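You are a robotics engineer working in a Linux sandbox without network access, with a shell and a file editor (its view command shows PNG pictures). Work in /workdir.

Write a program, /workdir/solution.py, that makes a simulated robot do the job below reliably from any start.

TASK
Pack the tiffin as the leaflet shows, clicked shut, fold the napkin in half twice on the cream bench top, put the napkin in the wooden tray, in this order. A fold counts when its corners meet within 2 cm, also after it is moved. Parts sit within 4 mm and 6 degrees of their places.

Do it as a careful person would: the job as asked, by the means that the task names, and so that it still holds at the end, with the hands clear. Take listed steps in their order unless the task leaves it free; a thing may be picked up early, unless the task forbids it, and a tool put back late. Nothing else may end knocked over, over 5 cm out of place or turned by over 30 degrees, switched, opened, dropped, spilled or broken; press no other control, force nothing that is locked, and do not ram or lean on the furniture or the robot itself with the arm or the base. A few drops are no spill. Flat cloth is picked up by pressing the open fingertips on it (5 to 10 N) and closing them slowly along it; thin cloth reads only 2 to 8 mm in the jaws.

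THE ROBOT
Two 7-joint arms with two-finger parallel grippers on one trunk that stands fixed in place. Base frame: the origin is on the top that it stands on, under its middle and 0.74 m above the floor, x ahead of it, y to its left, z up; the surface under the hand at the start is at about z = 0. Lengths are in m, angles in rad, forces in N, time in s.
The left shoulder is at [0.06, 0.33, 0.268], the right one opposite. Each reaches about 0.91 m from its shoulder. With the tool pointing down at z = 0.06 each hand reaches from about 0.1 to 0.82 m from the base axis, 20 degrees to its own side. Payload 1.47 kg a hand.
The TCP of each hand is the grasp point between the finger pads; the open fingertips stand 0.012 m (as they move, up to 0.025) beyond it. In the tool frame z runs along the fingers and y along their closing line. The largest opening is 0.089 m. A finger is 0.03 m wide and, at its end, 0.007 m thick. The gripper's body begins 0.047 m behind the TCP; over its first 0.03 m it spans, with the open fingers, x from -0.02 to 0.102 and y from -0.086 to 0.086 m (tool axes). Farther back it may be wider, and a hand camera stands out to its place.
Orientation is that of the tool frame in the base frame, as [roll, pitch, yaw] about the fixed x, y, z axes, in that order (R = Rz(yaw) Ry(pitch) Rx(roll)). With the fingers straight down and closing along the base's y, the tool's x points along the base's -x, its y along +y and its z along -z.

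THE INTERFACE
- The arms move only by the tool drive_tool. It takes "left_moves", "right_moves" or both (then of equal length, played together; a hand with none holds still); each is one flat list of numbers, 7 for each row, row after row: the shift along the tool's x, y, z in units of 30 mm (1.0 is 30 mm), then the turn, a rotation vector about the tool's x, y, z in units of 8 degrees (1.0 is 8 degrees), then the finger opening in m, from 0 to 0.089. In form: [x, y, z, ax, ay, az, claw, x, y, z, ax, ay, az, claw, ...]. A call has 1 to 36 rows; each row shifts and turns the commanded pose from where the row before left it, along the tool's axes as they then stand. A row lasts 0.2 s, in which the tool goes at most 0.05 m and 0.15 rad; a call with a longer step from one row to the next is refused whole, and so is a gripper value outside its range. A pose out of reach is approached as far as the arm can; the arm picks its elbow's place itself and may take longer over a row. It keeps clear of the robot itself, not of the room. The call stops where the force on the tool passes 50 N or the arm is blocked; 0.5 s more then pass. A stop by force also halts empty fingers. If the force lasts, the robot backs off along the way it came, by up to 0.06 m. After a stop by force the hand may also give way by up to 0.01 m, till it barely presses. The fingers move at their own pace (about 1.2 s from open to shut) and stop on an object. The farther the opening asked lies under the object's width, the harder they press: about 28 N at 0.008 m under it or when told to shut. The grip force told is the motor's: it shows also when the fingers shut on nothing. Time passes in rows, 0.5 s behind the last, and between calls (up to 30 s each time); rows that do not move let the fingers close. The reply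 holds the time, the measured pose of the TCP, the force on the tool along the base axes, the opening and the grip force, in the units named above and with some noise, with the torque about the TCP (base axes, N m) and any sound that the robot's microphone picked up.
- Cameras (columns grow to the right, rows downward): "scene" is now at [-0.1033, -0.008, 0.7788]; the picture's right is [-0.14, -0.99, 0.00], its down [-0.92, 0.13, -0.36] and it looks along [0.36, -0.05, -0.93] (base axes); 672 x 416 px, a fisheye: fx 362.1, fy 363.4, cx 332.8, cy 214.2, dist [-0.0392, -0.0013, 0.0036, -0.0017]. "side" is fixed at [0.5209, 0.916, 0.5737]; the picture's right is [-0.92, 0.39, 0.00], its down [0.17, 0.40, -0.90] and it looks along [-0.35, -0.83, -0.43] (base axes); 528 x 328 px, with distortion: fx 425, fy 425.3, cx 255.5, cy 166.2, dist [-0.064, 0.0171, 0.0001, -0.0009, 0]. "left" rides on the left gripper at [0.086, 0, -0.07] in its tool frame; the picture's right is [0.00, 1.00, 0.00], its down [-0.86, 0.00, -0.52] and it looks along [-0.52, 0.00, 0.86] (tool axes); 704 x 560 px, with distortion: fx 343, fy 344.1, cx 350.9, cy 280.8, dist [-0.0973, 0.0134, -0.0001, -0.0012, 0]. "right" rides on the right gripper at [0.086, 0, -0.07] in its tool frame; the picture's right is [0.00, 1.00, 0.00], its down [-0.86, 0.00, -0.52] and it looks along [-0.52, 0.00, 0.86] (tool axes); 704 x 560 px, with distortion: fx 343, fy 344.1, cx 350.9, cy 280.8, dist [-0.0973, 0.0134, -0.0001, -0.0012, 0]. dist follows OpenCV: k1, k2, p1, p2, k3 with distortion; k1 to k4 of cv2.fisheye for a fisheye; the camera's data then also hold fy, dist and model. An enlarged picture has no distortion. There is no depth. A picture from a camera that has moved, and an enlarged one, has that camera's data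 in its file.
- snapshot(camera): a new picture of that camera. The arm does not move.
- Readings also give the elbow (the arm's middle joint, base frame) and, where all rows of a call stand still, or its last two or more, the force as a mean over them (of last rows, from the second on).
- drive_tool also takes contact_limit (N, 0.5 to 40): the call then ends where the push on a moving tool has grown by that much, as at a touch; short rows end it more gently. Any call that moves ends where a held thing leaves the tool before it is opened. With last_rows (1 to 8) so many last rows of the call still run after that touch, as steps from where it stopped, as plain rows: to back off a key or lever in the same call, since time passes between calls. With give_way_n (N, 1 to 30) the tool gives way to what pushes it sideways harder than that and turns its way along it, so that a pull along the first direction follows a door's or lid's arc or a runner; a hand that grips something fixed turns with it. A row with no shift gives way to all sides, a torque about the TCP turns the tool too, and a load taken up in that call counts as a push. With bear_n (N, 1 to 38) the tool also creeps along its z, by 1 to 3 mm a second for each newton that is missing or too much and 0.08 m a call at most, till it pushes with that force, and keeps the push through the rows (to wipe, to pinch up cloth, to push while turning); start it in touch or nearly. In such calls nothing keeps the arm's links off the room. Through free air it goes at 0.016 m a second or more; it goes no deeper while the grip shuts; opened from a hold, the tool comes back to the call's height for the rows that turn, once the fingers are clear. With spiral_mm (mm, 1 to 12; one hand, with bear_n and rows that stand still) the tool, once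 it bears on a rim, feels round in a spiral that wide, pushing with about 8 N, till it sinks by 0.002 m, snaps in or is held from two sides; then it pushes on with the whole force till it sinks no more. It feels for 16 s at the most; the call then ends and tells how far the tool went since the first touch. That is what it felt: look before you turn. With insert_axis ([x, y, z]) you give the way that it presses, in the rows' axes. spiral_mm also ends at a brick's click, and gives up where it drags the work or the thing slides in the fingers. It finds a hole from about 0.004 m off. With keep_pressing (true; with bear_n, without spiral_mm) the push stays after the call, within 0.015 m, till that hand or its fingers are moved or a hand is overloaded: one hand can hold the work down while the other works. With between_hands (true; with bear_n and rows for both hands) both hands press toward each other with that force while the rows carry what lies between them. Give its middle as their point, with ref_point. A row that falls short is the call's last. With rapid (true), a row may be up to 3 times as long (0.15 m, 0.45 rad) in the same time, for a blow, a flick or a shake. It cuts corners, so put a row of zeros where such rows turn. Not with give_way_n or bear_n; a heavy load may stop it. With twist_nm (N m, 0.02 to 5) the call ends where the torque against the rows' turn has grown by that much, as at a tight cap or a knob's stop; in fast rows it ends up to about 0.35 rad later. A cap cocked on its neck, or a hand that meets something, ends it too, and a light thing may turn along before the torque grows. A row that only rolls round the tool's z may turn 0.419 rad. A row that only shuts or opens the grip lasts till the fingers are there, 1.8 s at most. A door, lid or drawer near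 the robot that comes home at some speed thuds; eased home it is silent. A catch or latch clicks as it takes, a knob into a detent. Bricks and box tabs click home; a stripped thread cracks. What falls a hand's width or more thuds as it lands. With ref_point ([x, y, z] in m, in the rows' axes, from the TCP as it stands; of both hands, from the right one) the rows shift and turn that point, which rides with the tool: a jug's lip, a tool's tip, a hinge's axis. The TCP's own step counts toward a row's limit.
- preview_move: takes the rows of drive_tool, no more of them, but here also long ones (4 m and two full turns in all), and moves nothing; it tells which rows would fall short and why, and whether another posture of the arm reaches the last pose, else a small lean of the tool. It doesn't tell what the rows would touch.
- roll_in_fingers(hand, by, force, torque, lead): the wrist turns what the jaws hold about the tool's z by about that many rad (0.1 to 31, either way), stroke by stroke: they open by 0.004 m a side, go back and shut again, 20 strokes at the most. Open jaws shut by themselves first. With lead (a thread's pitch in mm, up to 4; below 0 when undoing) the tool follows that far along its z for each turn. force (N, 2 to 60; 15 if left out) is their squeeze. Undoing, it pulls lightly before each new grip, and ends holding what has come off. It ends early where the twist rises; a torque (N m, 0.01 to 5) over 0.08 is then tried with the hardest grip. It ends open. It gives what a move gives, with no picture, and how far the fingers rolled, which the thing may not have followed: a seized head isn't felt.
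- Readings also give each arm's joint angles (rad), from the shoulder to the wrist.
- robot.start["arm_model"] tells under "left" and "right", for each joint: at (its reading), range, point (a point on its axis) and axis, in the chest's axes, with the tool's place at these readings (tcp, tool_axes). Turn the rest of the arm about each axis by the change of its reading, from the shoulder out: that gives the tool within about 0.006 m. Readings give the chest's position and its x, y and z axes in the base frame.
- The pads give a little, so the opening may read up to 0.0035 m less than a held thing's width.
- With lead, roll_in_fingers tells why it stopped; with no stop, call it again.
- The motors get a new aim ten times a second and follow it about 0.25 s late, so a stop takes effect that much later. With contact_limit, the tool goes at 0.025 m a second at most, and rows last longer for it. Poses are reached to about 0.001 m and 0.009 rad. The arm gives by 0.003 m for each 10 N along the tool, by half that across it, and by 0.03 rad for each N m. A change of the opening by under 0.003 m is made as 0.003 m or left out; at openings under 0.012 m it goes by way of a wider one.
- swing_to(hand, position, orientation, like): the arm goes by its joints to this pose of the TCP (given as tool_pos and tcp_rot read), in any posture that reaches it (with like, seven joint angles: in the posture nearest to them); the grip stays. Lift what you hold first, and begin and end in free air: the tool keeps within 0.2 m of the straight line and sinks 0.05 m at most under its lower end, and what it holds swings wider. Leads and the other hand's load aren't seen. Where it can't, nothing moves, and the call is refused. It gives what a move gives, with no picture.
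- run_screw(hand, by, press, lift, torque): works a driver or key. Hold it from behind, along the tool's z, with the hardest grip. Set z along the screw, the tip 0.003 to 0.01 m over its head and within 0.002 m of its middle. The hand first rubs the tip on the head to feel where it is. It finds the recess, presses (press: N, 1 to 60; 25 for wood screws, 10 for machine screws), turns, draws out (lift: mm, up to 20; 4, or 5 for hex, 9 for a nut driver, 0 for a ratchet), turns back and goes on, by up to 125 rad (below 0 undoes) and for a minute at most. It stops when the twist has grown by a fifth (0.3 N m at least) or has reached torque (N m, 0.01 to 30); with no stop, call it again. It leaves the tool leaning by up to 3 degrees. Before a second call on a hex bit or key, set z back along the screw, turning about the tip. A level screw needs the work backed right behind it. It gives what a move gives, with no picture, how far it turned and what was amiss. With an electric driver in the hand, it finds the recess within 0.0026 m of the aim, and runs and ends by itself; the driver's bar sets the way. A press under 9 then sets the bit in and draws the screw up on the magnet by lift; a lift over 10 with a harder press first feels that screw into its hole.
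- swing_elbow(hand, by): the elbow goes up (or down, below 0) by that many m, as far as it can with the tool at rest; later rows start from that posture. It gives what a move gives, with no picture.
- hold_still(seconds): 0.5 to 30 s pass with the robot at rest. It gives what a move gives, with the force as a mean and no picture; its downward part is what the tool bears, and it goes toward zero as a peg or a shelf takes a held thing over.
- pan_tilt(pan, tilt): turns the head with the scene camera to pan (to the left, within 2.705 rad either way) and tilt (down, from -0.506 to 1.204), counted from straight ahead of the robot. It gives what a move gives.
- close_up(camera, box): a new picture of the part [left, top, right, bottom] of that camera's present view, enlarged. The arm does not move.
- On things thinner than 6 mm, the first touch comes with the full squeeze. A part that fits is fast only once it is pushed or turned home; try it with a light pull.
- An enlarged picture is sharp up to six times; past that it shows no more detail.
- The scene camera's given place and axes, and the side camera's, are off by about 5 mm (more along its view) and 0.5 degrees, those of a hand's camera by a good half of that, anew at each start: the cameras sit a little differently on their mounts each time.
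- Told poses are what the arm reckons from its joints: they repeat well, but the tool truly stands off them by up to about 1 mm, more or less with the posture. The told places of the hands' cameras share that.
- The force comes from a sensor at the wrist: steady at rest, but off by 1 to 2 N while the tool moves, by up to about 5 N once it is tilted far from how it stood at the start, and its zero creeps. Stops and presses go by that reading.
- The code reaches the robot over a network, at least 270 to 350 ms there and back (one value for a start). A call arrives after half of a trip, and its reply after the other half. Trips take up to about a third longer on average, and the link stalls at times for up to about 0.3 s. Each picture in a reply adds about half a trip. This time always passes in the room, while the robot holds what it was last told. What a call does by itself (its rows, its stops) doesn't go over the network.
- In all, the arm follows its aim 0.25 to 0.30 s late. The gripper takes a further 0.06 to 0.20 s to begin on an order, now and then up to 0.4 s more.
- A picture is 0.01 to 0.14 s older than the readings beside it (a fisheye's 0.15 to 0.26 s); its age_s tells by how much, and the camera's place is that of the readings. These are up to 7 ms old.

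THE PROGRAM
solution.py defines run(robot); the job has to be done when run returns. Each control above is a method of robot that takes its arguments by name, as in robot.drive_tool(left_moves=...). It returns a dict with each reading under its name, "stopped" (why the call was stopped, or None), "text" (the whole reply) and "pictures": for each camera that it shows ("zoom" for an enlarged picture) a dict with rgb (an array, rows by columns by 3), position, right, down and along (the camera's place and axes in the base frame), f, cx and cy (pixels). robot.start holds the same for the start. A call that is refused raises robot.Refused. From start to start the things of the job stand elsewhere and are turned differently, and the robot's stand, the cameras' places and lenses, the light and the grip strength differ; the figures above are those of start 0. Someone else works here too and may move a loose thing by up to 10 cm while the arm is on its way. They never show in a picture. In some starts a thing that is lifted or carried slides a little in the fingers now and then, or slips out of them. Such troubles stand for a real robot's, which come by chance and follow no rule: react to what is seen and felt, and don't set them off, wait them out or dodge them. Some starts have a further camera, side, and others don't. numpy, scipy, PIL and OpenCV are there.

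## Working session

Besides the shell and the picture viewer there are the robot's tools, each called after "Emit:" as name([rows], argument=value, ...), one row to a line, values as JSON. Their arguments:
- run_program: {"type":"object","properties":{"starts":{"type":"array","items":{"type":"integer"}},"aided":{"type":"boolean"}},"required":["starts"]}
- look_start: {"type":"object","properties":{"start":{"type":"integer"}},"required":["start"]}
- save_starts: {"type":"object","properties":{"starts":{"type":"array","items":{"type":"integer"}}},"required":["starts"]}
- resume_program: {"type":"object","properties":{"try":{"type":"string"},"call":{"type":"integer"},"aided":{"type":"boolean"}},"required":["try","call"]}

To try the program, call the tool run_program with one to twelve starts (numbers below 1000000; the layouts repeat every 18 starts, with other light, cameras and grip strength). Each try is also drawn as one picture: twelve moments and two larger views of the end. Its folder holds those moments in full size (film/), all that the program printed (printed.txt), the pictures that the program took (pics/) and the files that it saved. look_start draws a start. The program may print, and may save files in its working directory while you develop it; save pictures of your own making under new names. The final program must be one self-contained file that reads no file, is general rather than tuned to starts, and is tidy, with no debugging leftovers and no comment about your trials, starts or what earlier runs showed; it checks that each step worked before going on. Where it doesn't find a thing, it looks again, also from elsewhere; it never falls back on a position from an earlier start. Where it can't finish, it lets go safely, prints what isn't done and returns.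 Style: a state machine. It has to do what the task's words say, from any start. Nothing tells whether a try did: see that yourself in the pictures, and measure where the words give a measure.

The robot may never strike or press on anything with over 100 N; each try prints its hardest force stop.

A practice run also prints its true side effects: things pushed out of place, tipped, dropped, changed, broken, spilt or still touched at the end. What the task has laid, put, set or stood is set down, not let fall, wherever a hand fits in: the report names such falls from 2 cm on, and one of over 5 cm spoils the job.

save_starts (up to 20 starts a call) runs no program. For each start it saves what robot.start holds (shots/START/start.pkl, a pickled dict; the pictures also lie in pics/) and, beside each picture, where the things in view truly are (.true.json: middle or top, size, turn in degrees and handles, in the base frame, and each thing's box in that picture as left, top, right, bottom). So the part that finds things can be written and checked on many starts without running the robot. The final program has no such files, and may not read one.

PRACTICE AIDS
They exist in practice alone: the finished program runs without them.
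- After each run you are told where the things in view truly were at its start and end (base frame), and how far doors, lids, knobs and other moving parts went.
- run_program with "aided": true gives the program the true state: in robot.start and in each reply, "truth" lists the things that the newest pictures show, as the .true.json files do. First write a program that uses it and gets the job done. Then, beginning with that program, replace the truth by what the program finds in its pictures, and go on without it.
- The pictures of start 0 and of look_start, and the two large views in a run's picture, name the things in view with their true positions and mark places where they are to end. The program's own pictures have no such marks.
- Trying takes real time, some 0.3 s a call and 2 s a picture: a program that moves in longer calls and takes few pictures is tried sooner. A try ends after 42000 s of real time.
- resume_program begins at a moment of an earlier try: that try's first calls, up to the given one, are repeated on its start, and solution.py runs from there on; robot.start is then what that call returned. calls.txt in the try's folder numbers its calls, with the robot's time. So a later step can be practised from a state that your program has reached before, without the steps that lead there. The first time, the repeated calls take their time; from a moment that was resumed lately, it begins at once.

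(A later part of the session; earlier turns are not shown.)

```bash
cd /workdir && cat src/30_move.py
```

```text
# ------------------------------------------------------------------ moving

OPEN = 0.089
CAMERA = np.array([0.086, 0.0, -0.07])
CAMERA_PITCH = 31 * DEG
REST = {name: shift((0.42, y, 0.56)) @ pointing(0, 30 * DEG) for name, y in (('left', 0.44), ('right', -0.335))}

# Bodies are filled with balls: rows of x, y, z and radius.
NOBODY = np.array([[0, 0, 9.0, 0]])
MAST = np.array([[0, 0, 0.03, 0.055], [0, 0, 0.08, 0.04], [0.055, 0, 0.085, 0.03]]
                + [[-0.22 * (z - 0.08), 0, z, 0.025] for z in np.arange(0.12, 0.7, 0.04)])
PALM = np.array([[0, y, -0.071, 0.024] for y in (-0.03, 0, 0.03)]
                + [[0, y, -0.1, 0.03] for y in (-0.023, 0.023)]
                + [[0, y, -0.132, 0.036] for y in (-0.015, 0.015)]
                + [[0.088, 0, -0.073, 0.021], [0.058, 0, -0.1, 0.013], [-0.045, 0, -0.1, 0.018],
                   [-0.045, 0, -0.125, 0.018], [0, 0, -0.17, 0.043], [0, 0, -0.21, 0.046], [0, 0, -0.255, 0.05]])
KNUCKLES = np.array([[0, y, -0.06, 0.016] for y in (-0.072, 0.072)])


def hand_balls(width):
    tip, half = finger_length(width), width / 2
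    finger = [[x, half + 0.0035, tip - 0.0035, 0.0035] for x in (-0.006, 0.006)]
    finger += [[x, half + 0.005, tip - back, 0.005] for x in (-0.01, 0, 0.01) for back in (0.014, 0.024)]
    finger += [[x, half + 0.007, tip - 0.038, 0.008] for x in (-0.008, 0.008)]
    finger += [[0, half + 0.012, tip - 0.058, 0.015], [0, 0.8 * half + 0.03, tip - 0.07, 0.014],
               [0, 0.6 * half + 0.046, tip - 0.082, 0.014]]
    return np.vstack([finger, np.array(finger) * [1, -1, 1, 1], PALM])


def balls_at(centres, radii):
    return np.concatenate([centres, np.broadcast_to(radii, centres.shape[:-1])[..., None]], -1)


def moved_balls(frame, balls):
    return balls_at(apply(frame, balls[:, :3]), balls[:, 3])


def joined(*bodies):
    return np.concatenate(bodies, -2)


def ball_gap(first, second):
    a, b = first[..., :3], second[..., :3]
    squares = norm(a)[..., None] ** 2 + norm(b)[..., None, :] ** 2 - 2 * a @ b.swapaxes(-1, -2)
    return (np.sqrt(abs(squares)) - first[..., 3:] - second[..., None, :, 3]).min((-1, -2))


def in_pieces(ways, step, angle):
    """Ways, which are lists of poses, cut alike into short, straight pieces."""
    ways = [np.broadcast_arrays(*way) for way in ways]
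    fine = [[way[0]] for way in ways]
    for goals in list(zip(*ways))[1:]:
        starts = [way[-1] for way in fine]
        count = max(max(apart(a, b).max() / step, norm(spin_of(inverse(a) @ b)).max() / angle)
                    for a, b in zip(starts, goals))
        for way, start, goal in zip(fine, starts, goals):
            way += [blend(start, goal, share) for share in np.linspace(0, 1, int(count) + 2)[1:]]
    return fine


def choices(*values):
    """Every combination of the values, as one flat array for each of them."""
    return [some.ravel() for some in np.meshgrid(*values, indexing='ij')]


def best_of(gaps, merits, complaint):
    """The number of the choice with the most merit among those that have clearance."""
    if not (gaps > 0).any():
        raise Setback(complaint)
    return np.where(gaps > 0, merits, -np.inf).argmax()


def outside(aside, above):
    """The distance from a body's side and top taken together, below 0 inside it."""
    return np.hypot(np.maximum(aside, 0), np.maximum(above, 0)) + np.minimum(np.maximum(aside, above), 0)


def local(frame, points):
    return np.moveaxis(apply(inverse(frame), points), -1, 0)


def as_moves(rows):
    """Each arm's rows of (pose, opening) in the robot's own form."""
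    moves = {}
    for arm, some in rows.items():
        goals = np.array([arm.aim] + [goal for goal, _ in some])
        steps = inverse(goals[:-1]) @ goals[1:]
        moves[arm.name + '_moves'] = np.c_[place_of(steps) / 0.03, spin_of(steps) / (8 * DEG),
                                           [opening for _, opening in some]]
    return moves


class Room:
    """What the arms must keep clear of: the bench, upright tubes, the tray, the leaflet and the walls."""

    def __init__(self):
        self.tubes = {'stands': [(0, 0, -1, 0.056, 0.012), (0.06, 0.33, -1, 0.065, 0.012),
                                 (0.06, -0.33, -1, 0.065, 0.012)]}
        self.leaflet = self.tray = self.board = None
        self.front, self.right = 0.62, -0.44

    def gaps(self, points, ignore=()):
        gaps = [self.front - points[..., 0], points[..., 1] - self.right]
        for x, y, inner, outer, top in (tube for name in self.tubes if name not in ignore for tube in self.tubes[name]):
            away = np.hypot(points[..., 0] - x, points[..., 1] - y)
            gaps.append(outside(np.maximum(away - outer, inner - away), points[..., 2] - top))
        if self.tray is not None and 'tray' not in ignore:
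            x, y, z = local(self.tray, points)
            beyond = outside(abs(x) - TRAY_HALF, abs(y) - TRAY_HALF)
            gaps.append(outside(np.maximum(beyond, -beyond - TRAY_WALL), z - TRAY_TOP))
        if self.leaflet is not None:
            x, y, z = local(self.leaflet, points)
            before = z * np.sin(LEAFLET_LEAN) - x * np.cos(LEAFLET_LEAN)
            gaps.append(np.max([before, abs(y) - LEAFLET_HALF, z - LEAFLET_TOP], axis=0))
        return np.min(gaps, axis=0)

    def gap(self, balls, ignore=()):
        over_bench = np.where(balls[..., 3] < 0.012, 1.0, balls[..., 2] - BOARD_TOP)
        return (np.minimum(self.gaps(balls[..., :3], ignore), over_bench) - balls[..., 3]).min(-1)

    def on_ground(self, point):
        """The point set down on the board or on the bench."""
        on_board = self.board is not None and (abs(local(self.board, point)[:2]) < BOARD_HALF).all()
        return vector(point[0], point[1], BOARD_TOP * on_board)

    def free_of(self, point, name):
        """How far the point lies beside this thing."""
        return min((norm(point[:2] - (x, y)) - outer for x, y, _, outer, _ in self.tubes.get(name, ())), default=1.0)

    def free_top(self, points, ignore=()):
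        """How far points on the bench lie from everything that stands on it."""
        gaps = [self.gaps(points * [1, 1, 0], ignore)]
        for name, frame, half in (('tray', self.tray, (TRAY_HALF, TRAY_HALF)), ('board', self.board, BOARD_HALF)):
            if frame is not None and name not in ignore:
                x, y, _ = local(frame, points)
                gaps.append(outside(abs(x) - half[0], abs(y) - half[1]))
        return np.min(gaps, axis=0)


class Arm:
    """One arm: its kinematics, its newest readings and the pose that it was last told."""

    def __init__(self, name, start):
        model, chest = start['arm_model'][name], np.array(start['chest position'])
        self.name = name
        self.at, self.limits = np.array(model['at']), np.array(model['range']) + [0.1, -0.1]
        self.pivots, self.axes = np.array(model['point']) + chest, unit(np.array(model['axis']))
        self.tool = pose(model['tcp'] + chest, Rotation.from_matrix(np.array(model['tool_axes']).T).as_matrix())
        self.shoulder, self.sense = self.pivots[0], np.sign(self.axes[0, 2])
        self.read(start)
        self.aim, self.opening = self.pose, min(self.width, OPEN)
        self.load = np.zeros((0, 4))

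    def read(self, reply):
        value = {key[len(self.name) + 1:]: reply[key] for key in reply if key.startswith(self.name + '_')}
        self.pose = pose(value['tool_pos'], Rotation.from_euler('xyz', value['tcp_rot']).as_matrix())
        self.joints, self.force = np.array(value['joint angles']), np.array(value['force'])
        self.width = value['grip_width']

    def chain(self, joints):
        """The tool pose, and a point and the direction of each joint's axis."""
        turns = turn(self.axes, joints - self.at)
        turns[..., :3, 3] = self.pivots - np.einsum('...ij,...j', turns[..., :3, :3], self.pivots)
        for i in range(1, 7):
            turns[..., i, :, :] = turns[..., i - 1, :, :] @ turns[..., i, :, :]
        pivots, axes = (np.einsum('...ij,...j', turns[..., :3, :3], some) for some in (self.pivots, self.axes))
        return turns[..., 6, :, :] @ self.tool, pivots + place_of(turns), axes

    def solve(self, goals, seeds):
        """Joint angles near the seeds for a row of goals, and which of them reach their goal."""
        joints, missed, busy = seeds.copy(), np.ones(len(seeds)), np.arange(len(seeds))
        for _ in range(30):
            tool, pivots, axes = self.chain(joints[busy])
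            error = np.c_[place_of(goals[busy]) - place_of(tool), 0.3 * spin_of(goals[busy] @ inverse(tool))]
            effects = np.concatenate([np.cross(axes, place_of(tool)[:, None] - pivots), 0.3 * axes], -1)
            weights = np.linalg.solve(effects.swapaxes(1, 2) @ effects + 1e-4 * np.eye(6), error[..., None])
            step = (effects @ weights)[..., 0]
            size, missed[busy] = abs(step).max(1), norm(error)
            joints[busy] = np.clip(joints[busy] + step / np.maximum(1, 2 * size[:, None]), *self.limits.T)
            busy = busy[size > 0.004]
            if not len(busy):
                break
        return joints, missed < 0.002

    def seeds(self, goals, swing):
        """Rough joint angles for a row of goals, with the elbow swung aside so far."""
        wrists = apply(goals, -0.2 * Z) - self.shoulder
        near = norm(wrists[:, :2]) < 0.27
        seeds = np.array([0, 0, 0, 2.0, 0, 1.1, 0]) + np.outer(near, [0, -0.5, 0, 0.6, 0, 0, 0])
        seeds[:, 2] = swing * (0.6 + 0.3 * near)
        seeds[:, 0] = self.sense * heading(wrists) - seeds[:, 2]
        seeds[:, 6] = np.clip(self.sense * yaw_of(inverse(self.chain(seeds)[0]) @ goals), -2.8, 2.8)
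        return seeds

    def balls(self, joints, width):
        """Balls for the column, the upper arm, the forearm, the open knuckles, and the hand with its load."""
        tool, pivots, axes = self.chain(joints)
        (shoulder, bend, elbow, wrist), axes = np.moveaxis(pivots, -2, 0)[1:5], np.moveaxis(axes, -2, 0)
        forward, inward = axes[4] * np.sign((axes[4] * (wrist - elbow)).sum(-1, keepdims=True)), self.sense * axes[1]
        column = [shoulder * [1, 1, 0] + z * Z for z in (0.03, 0.08, 0.13, 0.18, 0.23)]
        column += [shoulder + side * inward for side in (-0.04, 0, 0.05, 0.095)]
        upper = [shoulder + share * (bend - shoulder) + side * inward
                 for share, side in ((0.2, 0.095), (0.4, 0.07), (0.5, 0), (0.7, 0), (0.9, 0))]
        upper += [elbow + side * axes[3] for side in (-0.035, 0.035)]
        fore = [wrist - back * forward for back in (0.14, 0.2, 0.26)]
        fore += [wrist - back * forward + side * axes[5] for back in (0, 0.07) for side in (-0.035, 0.035)]
        return (balls_at(np.stack(column, -2), 0.051), balls_at(np.stack(upper, -2), [0.052] * 5 + [0.06] * 2),
                balls_at(np.stack(fore, -2), 0.05), moved_balls(tool, KNUCKLES),
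                moved_balls(tool, np.vstack([hand_balls(width), self.load])))

    def body(self, joints=None, width=None):
        return joined(*(self.balls(self.joints, self.width) if joints is None else self.balls(joints, width)))


class Mover:
    """Plans and makes the moves of both arms."""

    def __init__(self, robot):
        self.robot = robot
        self.arms = self.left, self.right = Arm('left', robot.start), Arm('right', robot.start)
        self.room = Room()
        self.heard, self.aloof = '', 0.02

    def call(self, control, **arguments):
        try:
            reply = getattr(self.robot, control)(**arguments)
        except self.robot.Refused as refusal:
            raise Setback(f'{control} was refused: {refusal}') from None
        for arm in self.arms:
            if arm.name + '_tool_pos' in reply:
                arm.read(reply)
        self.heard += ' '.join(line for line in reply['text'].splitlines() if line.startswith('heard'))
        return reply

    def other(self, arm):
        return self.right if arm is self.left else self.left

    def gap(self, arm, joints, width, ignore, partner):
        """The least clearance of the arm in these postures; its hand may come closer than its links."""
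        column, upper, fore, knuckles, hand = arm.balls(joints, width)
        links, wide = joined(upper, fore), joined(knuckles, hand)
        return np.min([self.room.gap(hand, ignore), self.room.gap(links) - 0.01,
                       ball_gap(wide, joined(column, upper)) - 0.02, ball_gap(wide, MAST) - 0.012,
                       ball_gap(links, MAST) - 0.015, ball_gap(fore, column) + 0.01,
                       ball_gap(joined(column, links, wide), partner) - self.aloof], axis=0)

    def trace(self, arm, way, width, ignore=(), partner=None, enough=0.015):
        """Follows a way whose poses are rows of choices. Gives each choice's clearance and joint angles."""
        way = np.array([goals if goals.ndim == 3 else goals[None] for goals in way])
        partner = self.other(arm).body() if partner is None else partner
        partner = np.broadcast_to(partner, way.shape[:2] + partner.shape[-2:])
        best, traces = np.full(way.shape[1], -1.0), np.zeros(way.shape[:2] + (7,))
        for swing in (0, 1, -1):
            gaps, joints = np.where(best < enough, 1.0, -1.0), np.zeros_like(traces)
            for i, goals in enumerate(way):
                live = gaps > np.maximum(best, 0)
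                if not live.any():
                    break
                seeds = joints[i - 1, live] if i else arm.seeds(goals[live], swing)
                joints[i, live], reached = arm.solve(goals[live], seeds)
                found = np.where(reached, self.gap(arm, joints[i, live], width, ignore, partner[i, live]), -1)
                gaps[live] = np.minimum(gaps[live], found)
            better = gaps > np.where(best > 0, best + 0.003, 0)
            best[better], traces[:, better] = gaps[better], joints[:, better]
        return best, traces

    def plan(self, arm, way, width, ignore=(), partner=None):
        """For each choice of way: its clearance, below 0 where there is none, and the posture to begin in."""
        gaps, traces = self.trace(arm, in_pieces([way], 0.08, 0.5)[0], width, ignore, partner)
        return gaps, traces[0]

    def plan_both(self, ways, width, ignore=()):
        """The same for both arms moving side by side."""
        left_way, right_way = map(np.array, in_pieces(ways, 0.1, 0.6))
        gaps, left = self.trace(self.left, left_way, width, ignore, NOBODY)
        live, right = gaps > 0, np.zeros_like(left)
        both, right[:, live] = self.trace(self.right, right_way[:, live], width, ignore,
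                                          self.left.body(left[:, live], width))
        gaps[live] = np.minimum(gaps[live], both)
        return gaps, np.stack([left[0], right[0]], 1)

    def choose(self, way, width, merits, complaint, ignore=()):
        """The arm, the best choice of way for it and the posture to begin in. The other arm goes to rest."""
        plans = [self.plan(arm, way, width, ignore, self.resting_body(self.other(arm))) for arm in self.arms]
        gaps, postures = map(np.array, zip(*plans))
        busy = np.array([[0.005 * (apart(arm.pose, REST[arm.name]) > 0.01)] for arm in self.arms])
        which, best = divmod(best_of(gaps, merits + np.minimum(gaps, 0.015) + busy, complaint), gaps.shape[1])
        self.rest(self.arms[1 - which])
        return self.arms[which], best, postures[which, best]

    def rows(self, rows, **options):
        """Plays rows of (pose, opening) for one arm or both. Tells whether a touch ended them."""
        moves = as_moves(rows)
        stopped = None
        for first in range(0, len(next(iter(moves.values()))), 36):
            part = {key: some[first:first + 36].ravel().tolist() for key, some in moves.items()}
            stopped = self.call('drive_tool', **part, **options)['stopped']
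            for arm, some in rows.items():
                arm.aim, arm.opening = some[:first + 36][-1]
            if stopped:
                break
        missed = any(apart(arm.pose, arm.aim) > 0.01 for arm in rows)
        if stopped or missed or 'bear_n' in options:
            for arm in rows:
                arm.aim = shift(-0.0003 * arm.force) @ arm.pose
        return self.judge(stopped, missed and 'bear_n' not in options, touch='contact_limit' in options)

    @staticmethod
    def judge(stopped, missed, touch=False):
        if stopped and 'left the tool' in stopped:
            raise Slipped('it slipped out of the fingers')
        if stopped and touch and 'force on the tool changed' in stopped:
            return True
        if stopped or missed:
            raise Setback(f'a move fell short ({stopped or "out of reach"})')
        return False

    def drive(self, ways, step=0.035, **options):
        """Moves one arm or both in straight lines through their goals, side by side."""
        fine = in_pieces([[arm.aim, *way] for arm, way in ways.items()], step, 0.12)
        return self.rows({arm: [(goal, arm.opening) for goal in way[1:]] for arm, way in zip(ways, fine)}, **options)

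    def go(self, arm, *goals, **options):
        return self.drive({arm: goals}, **options)

    def lift(self, arm, height, **options):
        return self.go(arm, raised(arm.aim, height), **options)

    def feel(self, arm, goal, force=4, step=0.002):
        """Creeps to the goal. Tells whether the hand touched something on the way."""
        return self.go(arm, goal, step=step, contact_limit=force)

    def grip(self, arm, opening):
        if opening != arm.opening:
            self.rows({arm: [(arm.aim, opening)] * 2})

    def swing(self, arm, goal, joints):
        """Moves by the joints. Tells whether the robot agreed to it."""
        angles = Rotation.from_matrix(goal[:3, :3]).as_euler('xyz')
        try:
            reply = self.call('swing_to', hand=arm.name, position=goal[:3, 3].tolist(),
                              orientation=angles.tolist(), like=joints.tolist())
        except Setback:
            return False
        missed = apart(arm.pose, goal) > 0.01
        arm.aim = arm.pose if missed or reply['stopped'] else goal
        self.judge(reply['stopped'], missed)
        return True

    def swing_stops(self, arm, first, last, margin, ignore):
        """The postures that split a swing into pieces that keep near their lines; None if it isn't clear."""
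        count = int(abs(last - first).max() / 0.07) + 3
        way = np.linspace(first, last, count)
        margins = np.minimum(0.002 * np.minimum(np.arange(count), np.arange(count)[::-1]) - 0.004, margin)
        if (self.gap(arm, way, arm.opening, ignore, self.other(arm).body()) < margins)[1:-1].any():
            return None
        tools = place_of(arm.chain(way)[0])
        bulge = norm(np.cross(tools - tools[0], unit(tools[-1] - tools[0]))).max()
        sag = min(tools[0, 2], tools[-1, 2]) - tools[:, 2].min()
        return list(np.linspace(first, last, int(max(bulge / 0.12, sag / 0.03)) + 2)[1:])

    def routes(self, arm, goal, joints, ignore):
        """Clear ways to the goal, the plainest first: how far to rise, the postures to swing to, how far to sink."""
        heights, partner = np.array([0, 0.05, 0.1, 0.16, 0.24]), self.other(arm).body()
        ends = []
        for frame, posture in ((arm.pose, arm.joints), (goal, joints)):
            postures, reached = arm.solve(raised(frame, heights), np.tile(posture, (5, 1)))
            clear = (reached & (self.gap(arm, postures, arm.opening, ignore, partner) > -0.005)) | (heights == 0)
            ends.append(list(zip(heights, postures[np.logical_and.accumulate(clear)])))
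        pairs = sorted(product(*ends), key=lambda pair: pair[0][0] + pair[1][0])
        detours = np.random.default_rng(0).normal(size=(40, 7)) * np.linspace(0.15, 0.7, 40)[:, None]
        for margin, asides in ((0.02, [None]), (0.01, [None]), (0.01, detours), (0.002, [None])):
            for aside, ((rise, first), (drop, last)) in product(asides, pairs[::1 if len(asides) == 1 else 4]):
                vias = [] if aside is None else [np.clip((first + last) / 2 + aside, *arm.limits.T)]
                legs = [self.swing_stops(arm, a, b, margin, ignore) for a, b in zip([first] + vias, vias + [last])]
                if None not in legs:
                    yield rise, sum(legs, []), drop

    def travel(self, arm, goal, joints=None, ignore=()):
        """Swings to the goal through free air, by another way where one is refused."""
        if joints is None:
            (gap,), (joints,) = self.plan(arm, [goal], arm.opening, ignore)
            if gap <= 0:
                raise Setback('a pose is out of reach')
        for tried in range(6):
            route = next(islice(self.routes(arm, goal, joints, ignore), tried * tried, None), None)
            if route is None:
                break
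            rise, postures, drop = route
            if rise:
                self.lift(arm, rise)
            goals = [arm.chain(posture)[0] for posture in postures[:-1]] + [raised(goal, drop)]
            if all(self.swing(arm, *stop) for stop in zip(goals, postures)):
                if drop:
                    self.go(arm, goal)
                return
        raise Setback('there is no clear way for the arm')

    def rest(self, arm):
        if apart(arm.pose, REST[arm.name]) > 0.01:
            self.travel(arm, REST[arm.name])

    def resting_body(self, arm):
        goals = REST[arm.name][None]
        return arm.body(arm.solve(goals, arm.seeds(goals, 0))[0][0], OPEN)


def viewing(point, yaw, distance, lean):
    """The tool pose whose camera stands on the yaw side of the point and looks at it, leaning so far."""
    eye = upright(point, yaw) @ shift(vector(distance * np.sin(lean), 0, distance * np.cos(lean)))
    return eye @ pointing(0, CAMERA_PITCH - lean - 13 * DEG) @ shift(-CAMERA)
```

```bash
cd /workdir && cat src/45_gingham.py src/60_napkin.py
```

```text
# ------------------------------------------------------- seeing the napkin

SIDE = 0.30
PERIOD, STRIPE = 0.0311, 0.0105
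FIRST_STRIPE = {'red': 0.0, 'white': 0.0202}
HEMS = list(product(FIRST_STRIPE, repeat=2))


def disc(size):
    return cv2.getStructuringElement(cv2.MORPH_ELLIPSE, (size, size))


def stripes_in(image, white):
    """1 on narrow bands that are redder than what lies around them, else 0, whatever the shade."""
    red, green, blue = np.moveaxis(np.log(cv2.GaussianBlur(image, (0, 0), 0.7) / white + 0.08), -1, 0)
    redness = np.maximum(red - green - np.maximum(green - blue, 0), -0.05).astype(np.float32)
    ground = cv2.morphologyEx(cv2.GaussianBlur(redness, (0, 0), 1.5), cv2.MORPH_OPEN, disc(19))
    return np.clip((redness - cv2.blur(np.minimum(ground, 0.06), (9, 9)) - 0.045) / 0.06, 0, 1)


def on_stripe(distance, hem):
    return abs((distance - FIRST_STRIPE[hem] + PERIOD / 2) % PERIOD - PERIOD / 2) < STRIPE / 2


def corner_pattern(x, y, hems, size=0.062, margin=0.034, outside=0.25):
    """The napkin's corner, lying in the quarter of positive x and y: stripes 1, white and bench below 0."""
    near = (x < size) & (y < size) & (x > -margin) & (y > -margin)
    cloth = np.where(on_stripe(x, hems[0]) | on_stripe(y, hems[1]), 1.0, -1.0)
    return near * np.where((x > 0) & (y > 0), cloth, -outside)


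@dataclass
class Corner:
    """A corner of the napkin: its hems run along the pose's x and y; hems tells the colour of each."""
    pose: np.ndarray
    hems: tuple
    score: float

    def precedes(self, other):
        """Whether the other one can be the next corner along this one's y."""
        return self.hems[0] == other.hems[1] and self.hems[1] != other.hems[0]


class Gingham:
    """The napkin's stripes as seen from above."""

    def __init__(self, view, centre, reach, height=0.002):
        self.grid = level_grid(centre - reach, centre + reach, height, 0.0015)
        image, seen = view.flattened(self.grid)
        self.values, self.seen = (stripes_in(image, view.white) * seen).astype(np.float32), seen.astype(np.float32)

    def at(self, points, image=None):
        image = self.values if image is None else image
        return sample(image, (points[..., :2] - self.grid[0, 0, :2]) / 0.0015)

    def mask(self):
        stripes = cv2.morphologyEx((self.values > 0.5).astype(np.uint8), cv2.MORPH_OPEN, np.ones((2, 2)))
        filled = cv2.morphologyEx(stripes, cv2.MORPH_CLOSE, disc(21))
        _, labels, stats, _ = cv2.connectedComponentsWithStats(filled)
        return labels == 1 + stats[1:, cv2.CC_STAT_AREA].argmax() if len(stats) > 1 else filled > 0

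    def cloth(self):
        """The points that the napkin covers."""
        return self.grid[self.mask()]

    def rim(self, depth):
        """Points all round the napkin, so far inside its outline."""
        inner = cv2.distanceTransform(self.mask().astype(np.uint8), cv2.DIST_L2, 5) * 0.0015 > depth
        pixels = np.vstack(cv2.findContours(inner.astype(np.uint8), cv2.RETR_EXTERNAL, cv2.CHAIN_APPROX_NONE)[0])
        return self.grid[pixels[::6, 0, 1], pixels[::6, 0, 0]] * [1, 1, 0]

    def slide(self, frame, own, weights, reach, swing):
        """The pose near this one at which the weighted points gather the most, and that sum."""
        shifts = level_grid((-reach, -reach), (reach * 1.01, reach * 1.01), 0, reach / 3).reshape(-1, 1, 3)
        frames = frame @ turn(Z, np.linspace(-swing, swing, 7))
        scores = self.at(apply(frames, own)[:, None] + shifts) @ weights
        turned, shifted = np.unravel_index(scores.argmax(), scores.shape)
        return shift(shifts[shifted, 0]) @ frames[turned], scores.max()

    def settle(self, frame, hems):
        """The corner that fits best near this pose. Its score is 1 for a flat corner on a bare top."""
        own = level_grid((-0.034, -0.034), (0.062, 0.062), 0, 0.0013).reshape(-1, 3)
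        weights, seen = corner_pattern(own[:, 0], own[:, 1], hems), self.at(apply(frame, own), self.seen) > 0.5
        parts = [seen & part for part in (weights == 1, weights == -1, (own[:, :2] < -0.003).any(1))]
        weights = sum(factor * part / max(part.sum(), 600) for factor, part in zip((1, -1, -2), parts))
        frame, score = self.slide(frame, own, weights, 0.003, 4 * DEG)
        return Corner(frame, hems, score)

    def face(self, frame, hems, origin=(0.001, 0.001), reach=0.014):
        """The top layer's corner near this pose, by a square of its stripes alone; scored by the least flat patch."""
        own = level_grid(origin, np.add(origin, 0.055), 0, 0.0013).reshape(-1, 3)
        signs = corner_pattern(own[:, 0], own[:, 1], hems, size=1)
        own = own - own.mean(0)
        frame = frame @ shift(np.add(origin, 0.0275))
        for reach, swing in ((reach, 12 * DEG), (0.004, 3 * DEG), (0.0015, 1 * DEG)):
            frame = self.slide(frame, own, signs - signs.mean(), reach, swing)[0]
        values, patches = self.at(apply(frame, own)), (own[:, :2] > 0) @ [1, 2]
        score = min(values[(patches == i) & (signs > 0)].mean() - values[(patches == i) & (signs < 0)].mean()
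                    for i in range(4))
        return Corner(frame @ shift(-np.add(origin, 0.0275)), hems, score)

    def overhang(self, corner):
        """How far the lower layers stand out beyond the two hems of this corner."""
        x, y, _ = local(corner.pose, self.cloth())
        return np.array([-np.quantile(np.r_[one[abs(other - 0.02) < 0.03], 0.05], 0.005)
                         for one, other in ((x, y), (y, x))])

    def search(self, kinds, yaws):
        found = [self.settle(frame, hems) for hems in kinds
                 for _, frame in find_pattern(self.values, self.grid, lambda x, y: corner_pattern(x, y, hems), 0.088,
                                              yaws, count=5)]
        return sorted(found, key=lambda corner: -corner.score)

    def corner_near(self, frame, kinds, reach):
        found = self.search(kinds, yaw_of(frame) + np.arange(-24, 25, 6) * DEG)
        return next((corner for corner in found if apart(corner.pose, frame) < 1.4 * reach), Corner(frame, kinds[0], 0))

    def corners(self):
        """The corners that lie flat and free, the clearest first."""
        kept = []
        for corner in self.search(HEMS, np.arange(0, 360, 6) * DEG):
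            if all(apart(corner.pose, other.pose) > 0.05 for other in kept):
                kept.append(corner)
        return kept

# ------------------------------------------------------ folding the napkin
# A hem's frame lies in its middle, with x across the cloth. A pin is the place between the
# fingertips, with x out toward the hem. Ways are rows of (across, height) in a hem's frame.

CORNERS = upright((0, -SIDE / 2), 0), upright((0, SIDE / 2), -np.pi / 2)
SIDES = (-1, -1), (1, 1), (1, -1)
HALF, NIP, SPREAD_DEPTH = 0.128, 0.032, 0.048
END_DEPTH, END_INSET, END_NIP = 0.026, 0.062, 0.042
CREASE_DEPTH, CREASE_NIP = 0.032, 0.05
HANG = (-0.06, 0.3)
SPREAD = [(-0.06, 0.26), (0.215, 0.05)]
ALOFT = (0.15, 0.2)
FOLD = [(0.19, 0.15), (0.045, 0.03), (0.022, 0.008)]
STOW = [(0.19, 0.17), (0.185, 0.135), (0.045, 0.025), (CREASE_DEPTH, 0.012)]


def pin_on(hem, across, height=0.0, roll=0.0, aside=0.0):
    return hem @ upright(vector(across, aside, height), np.pi) @ turn(Y, roll)


def pin_at(corner, index, depth):
    """Where to pinch the edge that runs off a hem's first or second corner."""
    hem = raised(corner.pose, -corner.pose[2, 3]) @ inverse(CORNERS[index])
    return pin_on(hem, depth, aside=(2 * index - 1) * HALF)


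def hem_between(first, second):
    return upright((first + second) * [0.5, 0.5, 0], heading(second - first) - np.pi / 2)


def jaws(pin, side, width=0.0, height=0.0, roll=0.0, lag=0.0):
    """The tool pose with the fingertips along the pin's x; with a lag of 1 the inner one is on the pin."""
    frame = raised(pin, height) @ turn(Y, roll) @ shift(vector(lag * width / 2, 0))
    return by_tips(frame @ pointing(side * np.pi / 2), width)


def eased(arm, pin):
    """The pin leaning toward a far shoulder and away from the other arm's column; level on the bench."""
    point = place_of(pin)
    inward, off = (arm.shoulder - point) * [1, 1, 0], (point - arm.shoulder * [1, -1, 0]) * [1, 1, 0]
    lean = (unit(inward) * np.clip(3 * (norm(inward) - 0.45), 0, 0.6)[..., None]
            + unit(off) * np.clip(3 * (0.24 - norm(off)), 0, 0.25)[..., None])
    return shift(point) @ spin(np.cross(Z, lean) * np.clip(point[..., 2:] / 0.05 - 0.3, 0, 1)) @ turn_of(pin)


class Folder:
    """Spreads the napkin, folds it and carries it."""

    def __init__(self, mover, eyes):
        self.mover, self.eyes, self.room = mover, eyes, mover.room
        self.sites = {}

    def pinch(self, holds, width, **manner):
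        """Bears on the cloth at each hand's pin and side, and closes the fingers along it."""
        def poses(opening, height):
            return {arm: jaws(*hold, opening, height, **manner) for arm, hold in holds.items()}
        self.mover.drive({arm: [poses(width, 0.03)[arm], poses(width, 0.006)[arm]] for arm in holds}, step=0.018)
        widths = [width] * 7 + [*np.linspace(width, 0.012, int(width / 0.004)), 0, 0, 0]
        self.mover.rows({arm: [(poses(some, 0.006)[arm], some) for some in widths] for arm in holds}, bear_n=7.5)
        self.mover.rows({arm: [(goal, 0)] * 3 for arm, goal in poses(0, 0.008).items()})
        self.note('w', [arm.width for arm in holds])
        if min(arm.width for arm in holds) < 0.001:
            raise Setback('the fingers closed on no cloth')

    def midway(self, camera, corner, index):
        """The corner once more, by the stripes halfway along its edge in an enlarged picture."""
        origin = (0.115, 0.001)[::1 - 2 * index]
        middle = apply(corner.pose, (*np.add(origin, 0.03), 0))
        return Gingham(self.eyes.close_up(camera, middle, 0.06), middle, 0.08).face(corner.pose, corner.hems, origin)

    def look_down(self, point, radius, distance, height=0.002):
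        self.mover.rest(self.mover.left)
        view = self.eyes.look_at(self.mover.right, point, radius, distance)
        return Gingham(view, point, radius, height)

    def inspect(self):
        """Looks down on the napkin. Gives its picture and its flat corners."""
        gingham = self.look_down(self.middle, 0.27, 0.42)
        self.middle = gingham.cloth().mean(0) * [1, 1, 0]
        return gingham, [corner for corner in gingham.corners()[:4] if corner.score > 0.65]

    def over_site(self, site, sides, points, half=HALF):
        """Both arms' ways along the points, so far to either side of the site's middle."""
        splay = np.maximum(HALF - half, 0) / 0.15
        return [[jaws(eased(arm, pin_on(site, *point, aside=end * half) @ turn(X, end * splay)), side)
                 for point in points] for arm, end, side in zip(self.mover.arms, (-1, 1), sides)]

    def over_pins(self, pins, sides, heights):
        return [[jaws(eased(arm, raised(pin, height)), side, NIP) for height in heights]
                for arm, pin, side in zip(self.mover.arms, pins, sides)]

    def best_site(self, sides):
        """Where the spread sheet has most room, with the hands' cameras on these sides."""
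        outline = np.vstack([rectangle(0.085 * X, half, SIDE / 2, 12)[:, :3] for half in (0.09, 0.03)])
        x, y, yaw = choices(np.arange(0.14, 0.48, 0.015), self.room.tray[1, 3] + np.arange(0.1, 0.6, 0.015),
                            np.arange(-160, -30, 10) * DEG)
        sites = upright(vector(x, y), yaw)
        sites = sites[self.room.free_top(apply(sites, 0.085 * X)) > 0.08]
        room = np.minimum(self.room.free_top(apply(sites, outline)).min(1), 0.02)
        sites, room = sites[np.argsort(-room)[:600]], np.sort(room)[::-1][:600]
        gaps = self.mover.plan_both(self.over_site(sites, sides, [HANG, *SPREAD, ALOFT, *FOLD]), NIP)[0]
        merits = np.where(gaps > 0, np.minimum(gaps, 0.02) + room + 0.02, -1)
        return sites[merits.argmax()], merits.max()

    def both(self, ways, **options):
        return self.mover.drive(dict(zip(self.mover.arms, ways)), **options)

    def round_trip(self, site, sides, pins, points):
        """Both arms' ways from the site to the pins, and back along the points with the cloth."""
        ways = zip(self.over_site(site, sides, [HANG]), self.over_pins(pins, sides, (0.2, 0, 0.2)),
                   self.over_site(site, sides, points[:1], np.minimum(apart(*pins) / 2, HALF)),
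                   self.over_site(site, sides, points))
        return [sum(way, []) for way in ways]

    def reach_for(self, pins, merits, points, ignore):
        """Brings both hands over the best of these pairs of pins, by way of the site. Gives its number."""
        mover, plans = self.mover, []
        for sides in SIDES:
            site, merit = self.sites.get(sides) or self.sites.setdefault(sides, self.best_site(sides))
            gaps = mover.plan_both(self.over_pins(pins, sides, [0]), NIP + 0.006, ignore)[0]
            some = np.argsort(np.where(gaps > 0, -merits - np.minimum(gaps, 0.02), np.inf))[:300]
            gaps, postures = mover.plan_both(self.round_trip(site, sides, pins[:, some], points), NIP, ignore)
            plans += [(merit + merits[i] + 3 * min(gap, 0.012), i, site, sides, posture)
                      for i, gap, posture in zip(some, gaps, postures) if gap > 0.002 and merit > 0]
        if not plans:
            raise Setback('the hands find no room to take the napkin')
        _, best, self.site, self.sides, postures = max(plans, key=lambda plan: plan[0])
        mover.rest(mover.left)
        mover.rows({arm: [(arm.aim, NIP)] * 2 for arm in mover.arms})
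        for i in (1, 0):
            mover.travel(mover.arms[i], self.over_site(self.site, self.sides, [HANG])[i][0], postures[i])
        self.note('site', mm(self.site[:2, 3]), round(yaw_of(self.site) / DEG), self.sides)
        self.both(self.over_pins(pins[:, best], self.sides, [0.2, 0.12]))
        return best

    def move_along(self, points, **options):
        return self.both(self.over_site(self.site, self.sides, points, self.half), **options)

    def trail(self, pins, points):
        """Pinches the napkin, draws it taut at the first point and lays it down along the others."""
        arms = self.mover.arms
        self.pinch(dict(zip(arms, zip(pins, self.sides))), NIP)
        self.both(self.over_pins(pins, self.sides, [0.2]), step=0.03)
        self.half = min(apart(*pins) / 2, HALF - 0.005)
        self.move_along(points[:1], step=0.03)
        self.half = HALF + 0.015
        taut = self.move_along(points[:1], step=0.001, contact_limit=2.5)
        span = norm(np.subtract(*(apply(arm.pose, finger_length(0) * Z) for arm in arms)))
        self.half = min(span / 2 - 0.002, HALF + 0.003)
        self.note('hang', taut, round(span / 2, 4))
        self.move_along(points, step=0.015)
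        onward = points[-1][0] + np.sign(points[-1][0] - points[-2][0]) * 0.012, points[-1][1]
        ways = self.over_site(self.site, self.sides, [onward], self.half)
        self.mover.rows({arm: [(arm.aim, 0.012), *[(way[0], NIP)] * 4] for arm, way in zip(arms, ways)})
        self.move_along([(onward[0], 0.1), ALOFT, HANG])
        self.middle = apply(self.site, 0.1 * X)
        return taut

    def spread(self, gingham, corners, ignore):
        """Hangs the napkin from two points at its edge, a little below two corners if it can, and lays it out."""
        dice, points = np.random.default_rng(0), gingham.rim(0.02)
        ends = dice.choice(points[self.room.free_top(points, ignore) > 0.02], (2, 150000))
        across = ends[1] - ends[0]
        keep = (norm(across) > 0.11) & (norm(across) < 0.32) & (abs(wrap(heading(across) + 0.5)) < 2)
        ends, across = ends[:, keep], across[keep]
        twists, leans = dice.uniform([[[-0.7]], [[-0.15]]], [[[0.7]], [[0.45]]], (2, 2, len(across)))
        pins = upright(ends, heading(across) + np.pi / 2 + twists) @ turn(X, leans * [[-1], [1]])
        deep = gingham.at(apply(pins, (SPREAD_DEPTH - 0.012) * X), gingham.mask().astype(np.float32))
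        merits = np.minimum(norm(across), 0.25) + (0.02 * deep - 0.01 * twists ** 2 - 0.06 * leans ** 2).sum(0)
        for i, some in enumerate(pins):
            ideals = [pin_at(corner, i, SPREAD_DEPTH) for corner in corners]
            misses = [np.hypot(2 * apart(some, ideal), 0.1 * wrap(yaw_of(some) - yaw_of(ideal))) for ideal in ideals]
            merits -= np.min([np.full_like(merits, 0.2), *misses], axis=0)
        keep = np.argsort(-merits)[:2500]
        pins = pins[:, keep]
        points = [HANG, *SPREAD]
        self.trail(pins[:, self.reach_for(pins, merits[keep], points, ignore)], points)

    def first_fold(self, pair):
        """Lifts the napkin by the middles of two edges, so that its halves hang together, and lays it down."""
        points = [ALOFT, *FOLD]
        *leans, inset = choices((0, 0.2, 0.4), (0, 0.2, 0.4), (0, 0.012))
        manners = [shift(vector(0, end * inset)) @ turn(X, end * lean) for end, lean in zip((-1, 1), leans)]
        pins = np.array([pin_at(corner, i, SIDE / 2) @ manners[i] for i, corner in enumerate(pair)])
        best = self.reach_for(pins, -0.03 * sum(leans) - 0.5 * inset, points, ())
        held = [self.midway(arm.name, corner, i) for i, (arm, corner) in enumerate(zip(self.mover.arms, pair))]
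        self.note('mid', [round(float(k.score), 2) for k in held], mm([apply(inverse(a.pose), place_of(pin_at(b, i, SIDE / 2)))[:2] for i, (a, b) in enumerate(zip(pair, held))]), [l[best] for l in leans])
        self.trail([pin_at(corner, i, SIDE / 2) @ manners[i][best] for i, corner in enumerate(held)], points)
        self.sheet = self.site
        self.look_down(apply(self.site, 0.085 * X), 0.2, 0.32)
        self.note('done')

    def take(self, way, pins, sides, width, roll, merits, complaint, ignore=()):
        """Sweeps the edge at the best of the pins into the fingers, to go on that way. Gives the arm and the choice."""
        way = [jaws(pins, sides, width, 0.1, lag=1), jaws(pins, sides, width, lag=1), *way]
        arm, best, posture = self.mover.choose(way, width, merits, complaint, ignore)
        self.mover.grip(arm, width)
        self.mover.travel(arm, way[0][best], posture)
        self.pinch({arm: (pins[best], sides[best])}, width, roll=roll, lag=1)
        return arm, best

    def second_fold(self):
        """Pinches both layers at one end and lays them on the other end."""
        corners = np.array([place_of(top.pose) + place_of(low.pose) for top, low in zip(self.tops, self.unders)]) / 2
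        ends, sides = choices((0, 1), (1, -1))
        hems = upright(corners * [1, 1, 0], yaw_of(self.sheet)) @ upright(END_INSET * X, np.array([1, -1]) * np.pi / 2)
        pins, landings = pin_on(hems[ends], END_DEPTH), pin_on(hems[1 - ends], END_DEPTH)
        heights = np.sin(np.linspace(0, np.pi, 9)[1:])
        shares = (1 - np.cos(np.linspace(0, np.pi, 9)[1:])) / 2
        arc = [jaws(shift(share * (place_of(landings) - place_of(pins))) @ pins, sides, 0, 0.01 + 0.105 * height)
               for share, height in zip(shares, heights)]
        arm, best = self.take(arc + [jaws(landings, -sides, 0.06, 0.01)], pins, sides, END_NIP, 2 * DEG, 0,
                              'there is no room for the second fold')
        self.mover.go(arm, *[goals[best] for goals in arc], step=0.015)
        self.note('over', arm.name, ends[best], sides[best])
        self.mover.rows({arm: [(arm.aim, width) for width in (0.02, 0.04, 0.06, 0.075, 0.075, 0.075)]})
        self.mover.lift(arm, 0.1)
        end = ends[best]
        self.crease = hems[1 - end] @ upright(SIDE / 2 * X, np.pi)
        self.middle = apply(self.crease, 0.075 * X)
        gingham = self.look_down(self.middle, 0.14, 0.28, 0.004)
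        self.top = gingham.face(self.tops[1 - end].pose, self.unders[end].hems[::-1])
        self.note('done2', round(float(self.top.score), 2), mm(gingham.overhang(self.top)), mm(apply(inverse(self.sheet), place_of(self.top.pose))[:2]))
        x, y, _ = local(self.crease, gingham.cloth())
        self.crease = self.crease @ shift((np.quantile(x[abs(y) < 0.03], 0.005), 0))
        self.note('crease', mm(np.quantile(x[abs(y) < 0.03], 0.005)))

    def stow(self):
        """Takes the folded napkin by its thick crease and trails it into the tray."""
        yaws, sides = choices(np.arange(4) * np.pi / 2, (1, -1))
        places = self.room.tray @ turn(Z, yaws) @ shift((-0.064, 0, TRAY_FLOOR))
        creases = np.broadcast_to(self.crease, places.shape)
        way = [jaws(pin_on(creases, *point), sides) for point in ((0.05, 0.07), (0.09, 0.18))]
        way += [jaws(pin_on(places, *point), sides) for point in STOW]
        arm, best = self.take(way + [jaws(pin_on(places, CREASE_DEPTH), sides, 0.04, 0.012)], pin_on(creases, CREASE_DEPTH),
                              sides, CREASE_NIP, 2.5 * DEG, -0.004 * abs(wrap(yaw_of(places) - yaw_of(creases))),
                              'there is no way to the tray')
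        self.mover.go(arm, *[goals[best] for goals in way[:3]], step=0.025)
        self.note('hung', arm.name)
        self.mover.go(arm, *[goals[best] for goals in way[3:]], step=0.012)
        pin = pin_on(places[best], *STOW[-1])
        self.mover.rows({arm: [(jaws(pin, sides[best], width), width) for width in (0.012, 0.025, 0.04, 0.04, 0.04)]})
        self.mover.lift(arm, 0.1)
        self.middle = apply(places[best], 0.075 * X)
        gingham = self.look_down(self.middle, 0.14, 0.28, TRAY_FLOOR + 0.004)
        top = gingham.face(places[best] @ inverse(self.crease) @ self.top.pose, self.top.hems)
        self.note('done3', round(float(top.score), 2), mm(gingham.overhang(top)))
```

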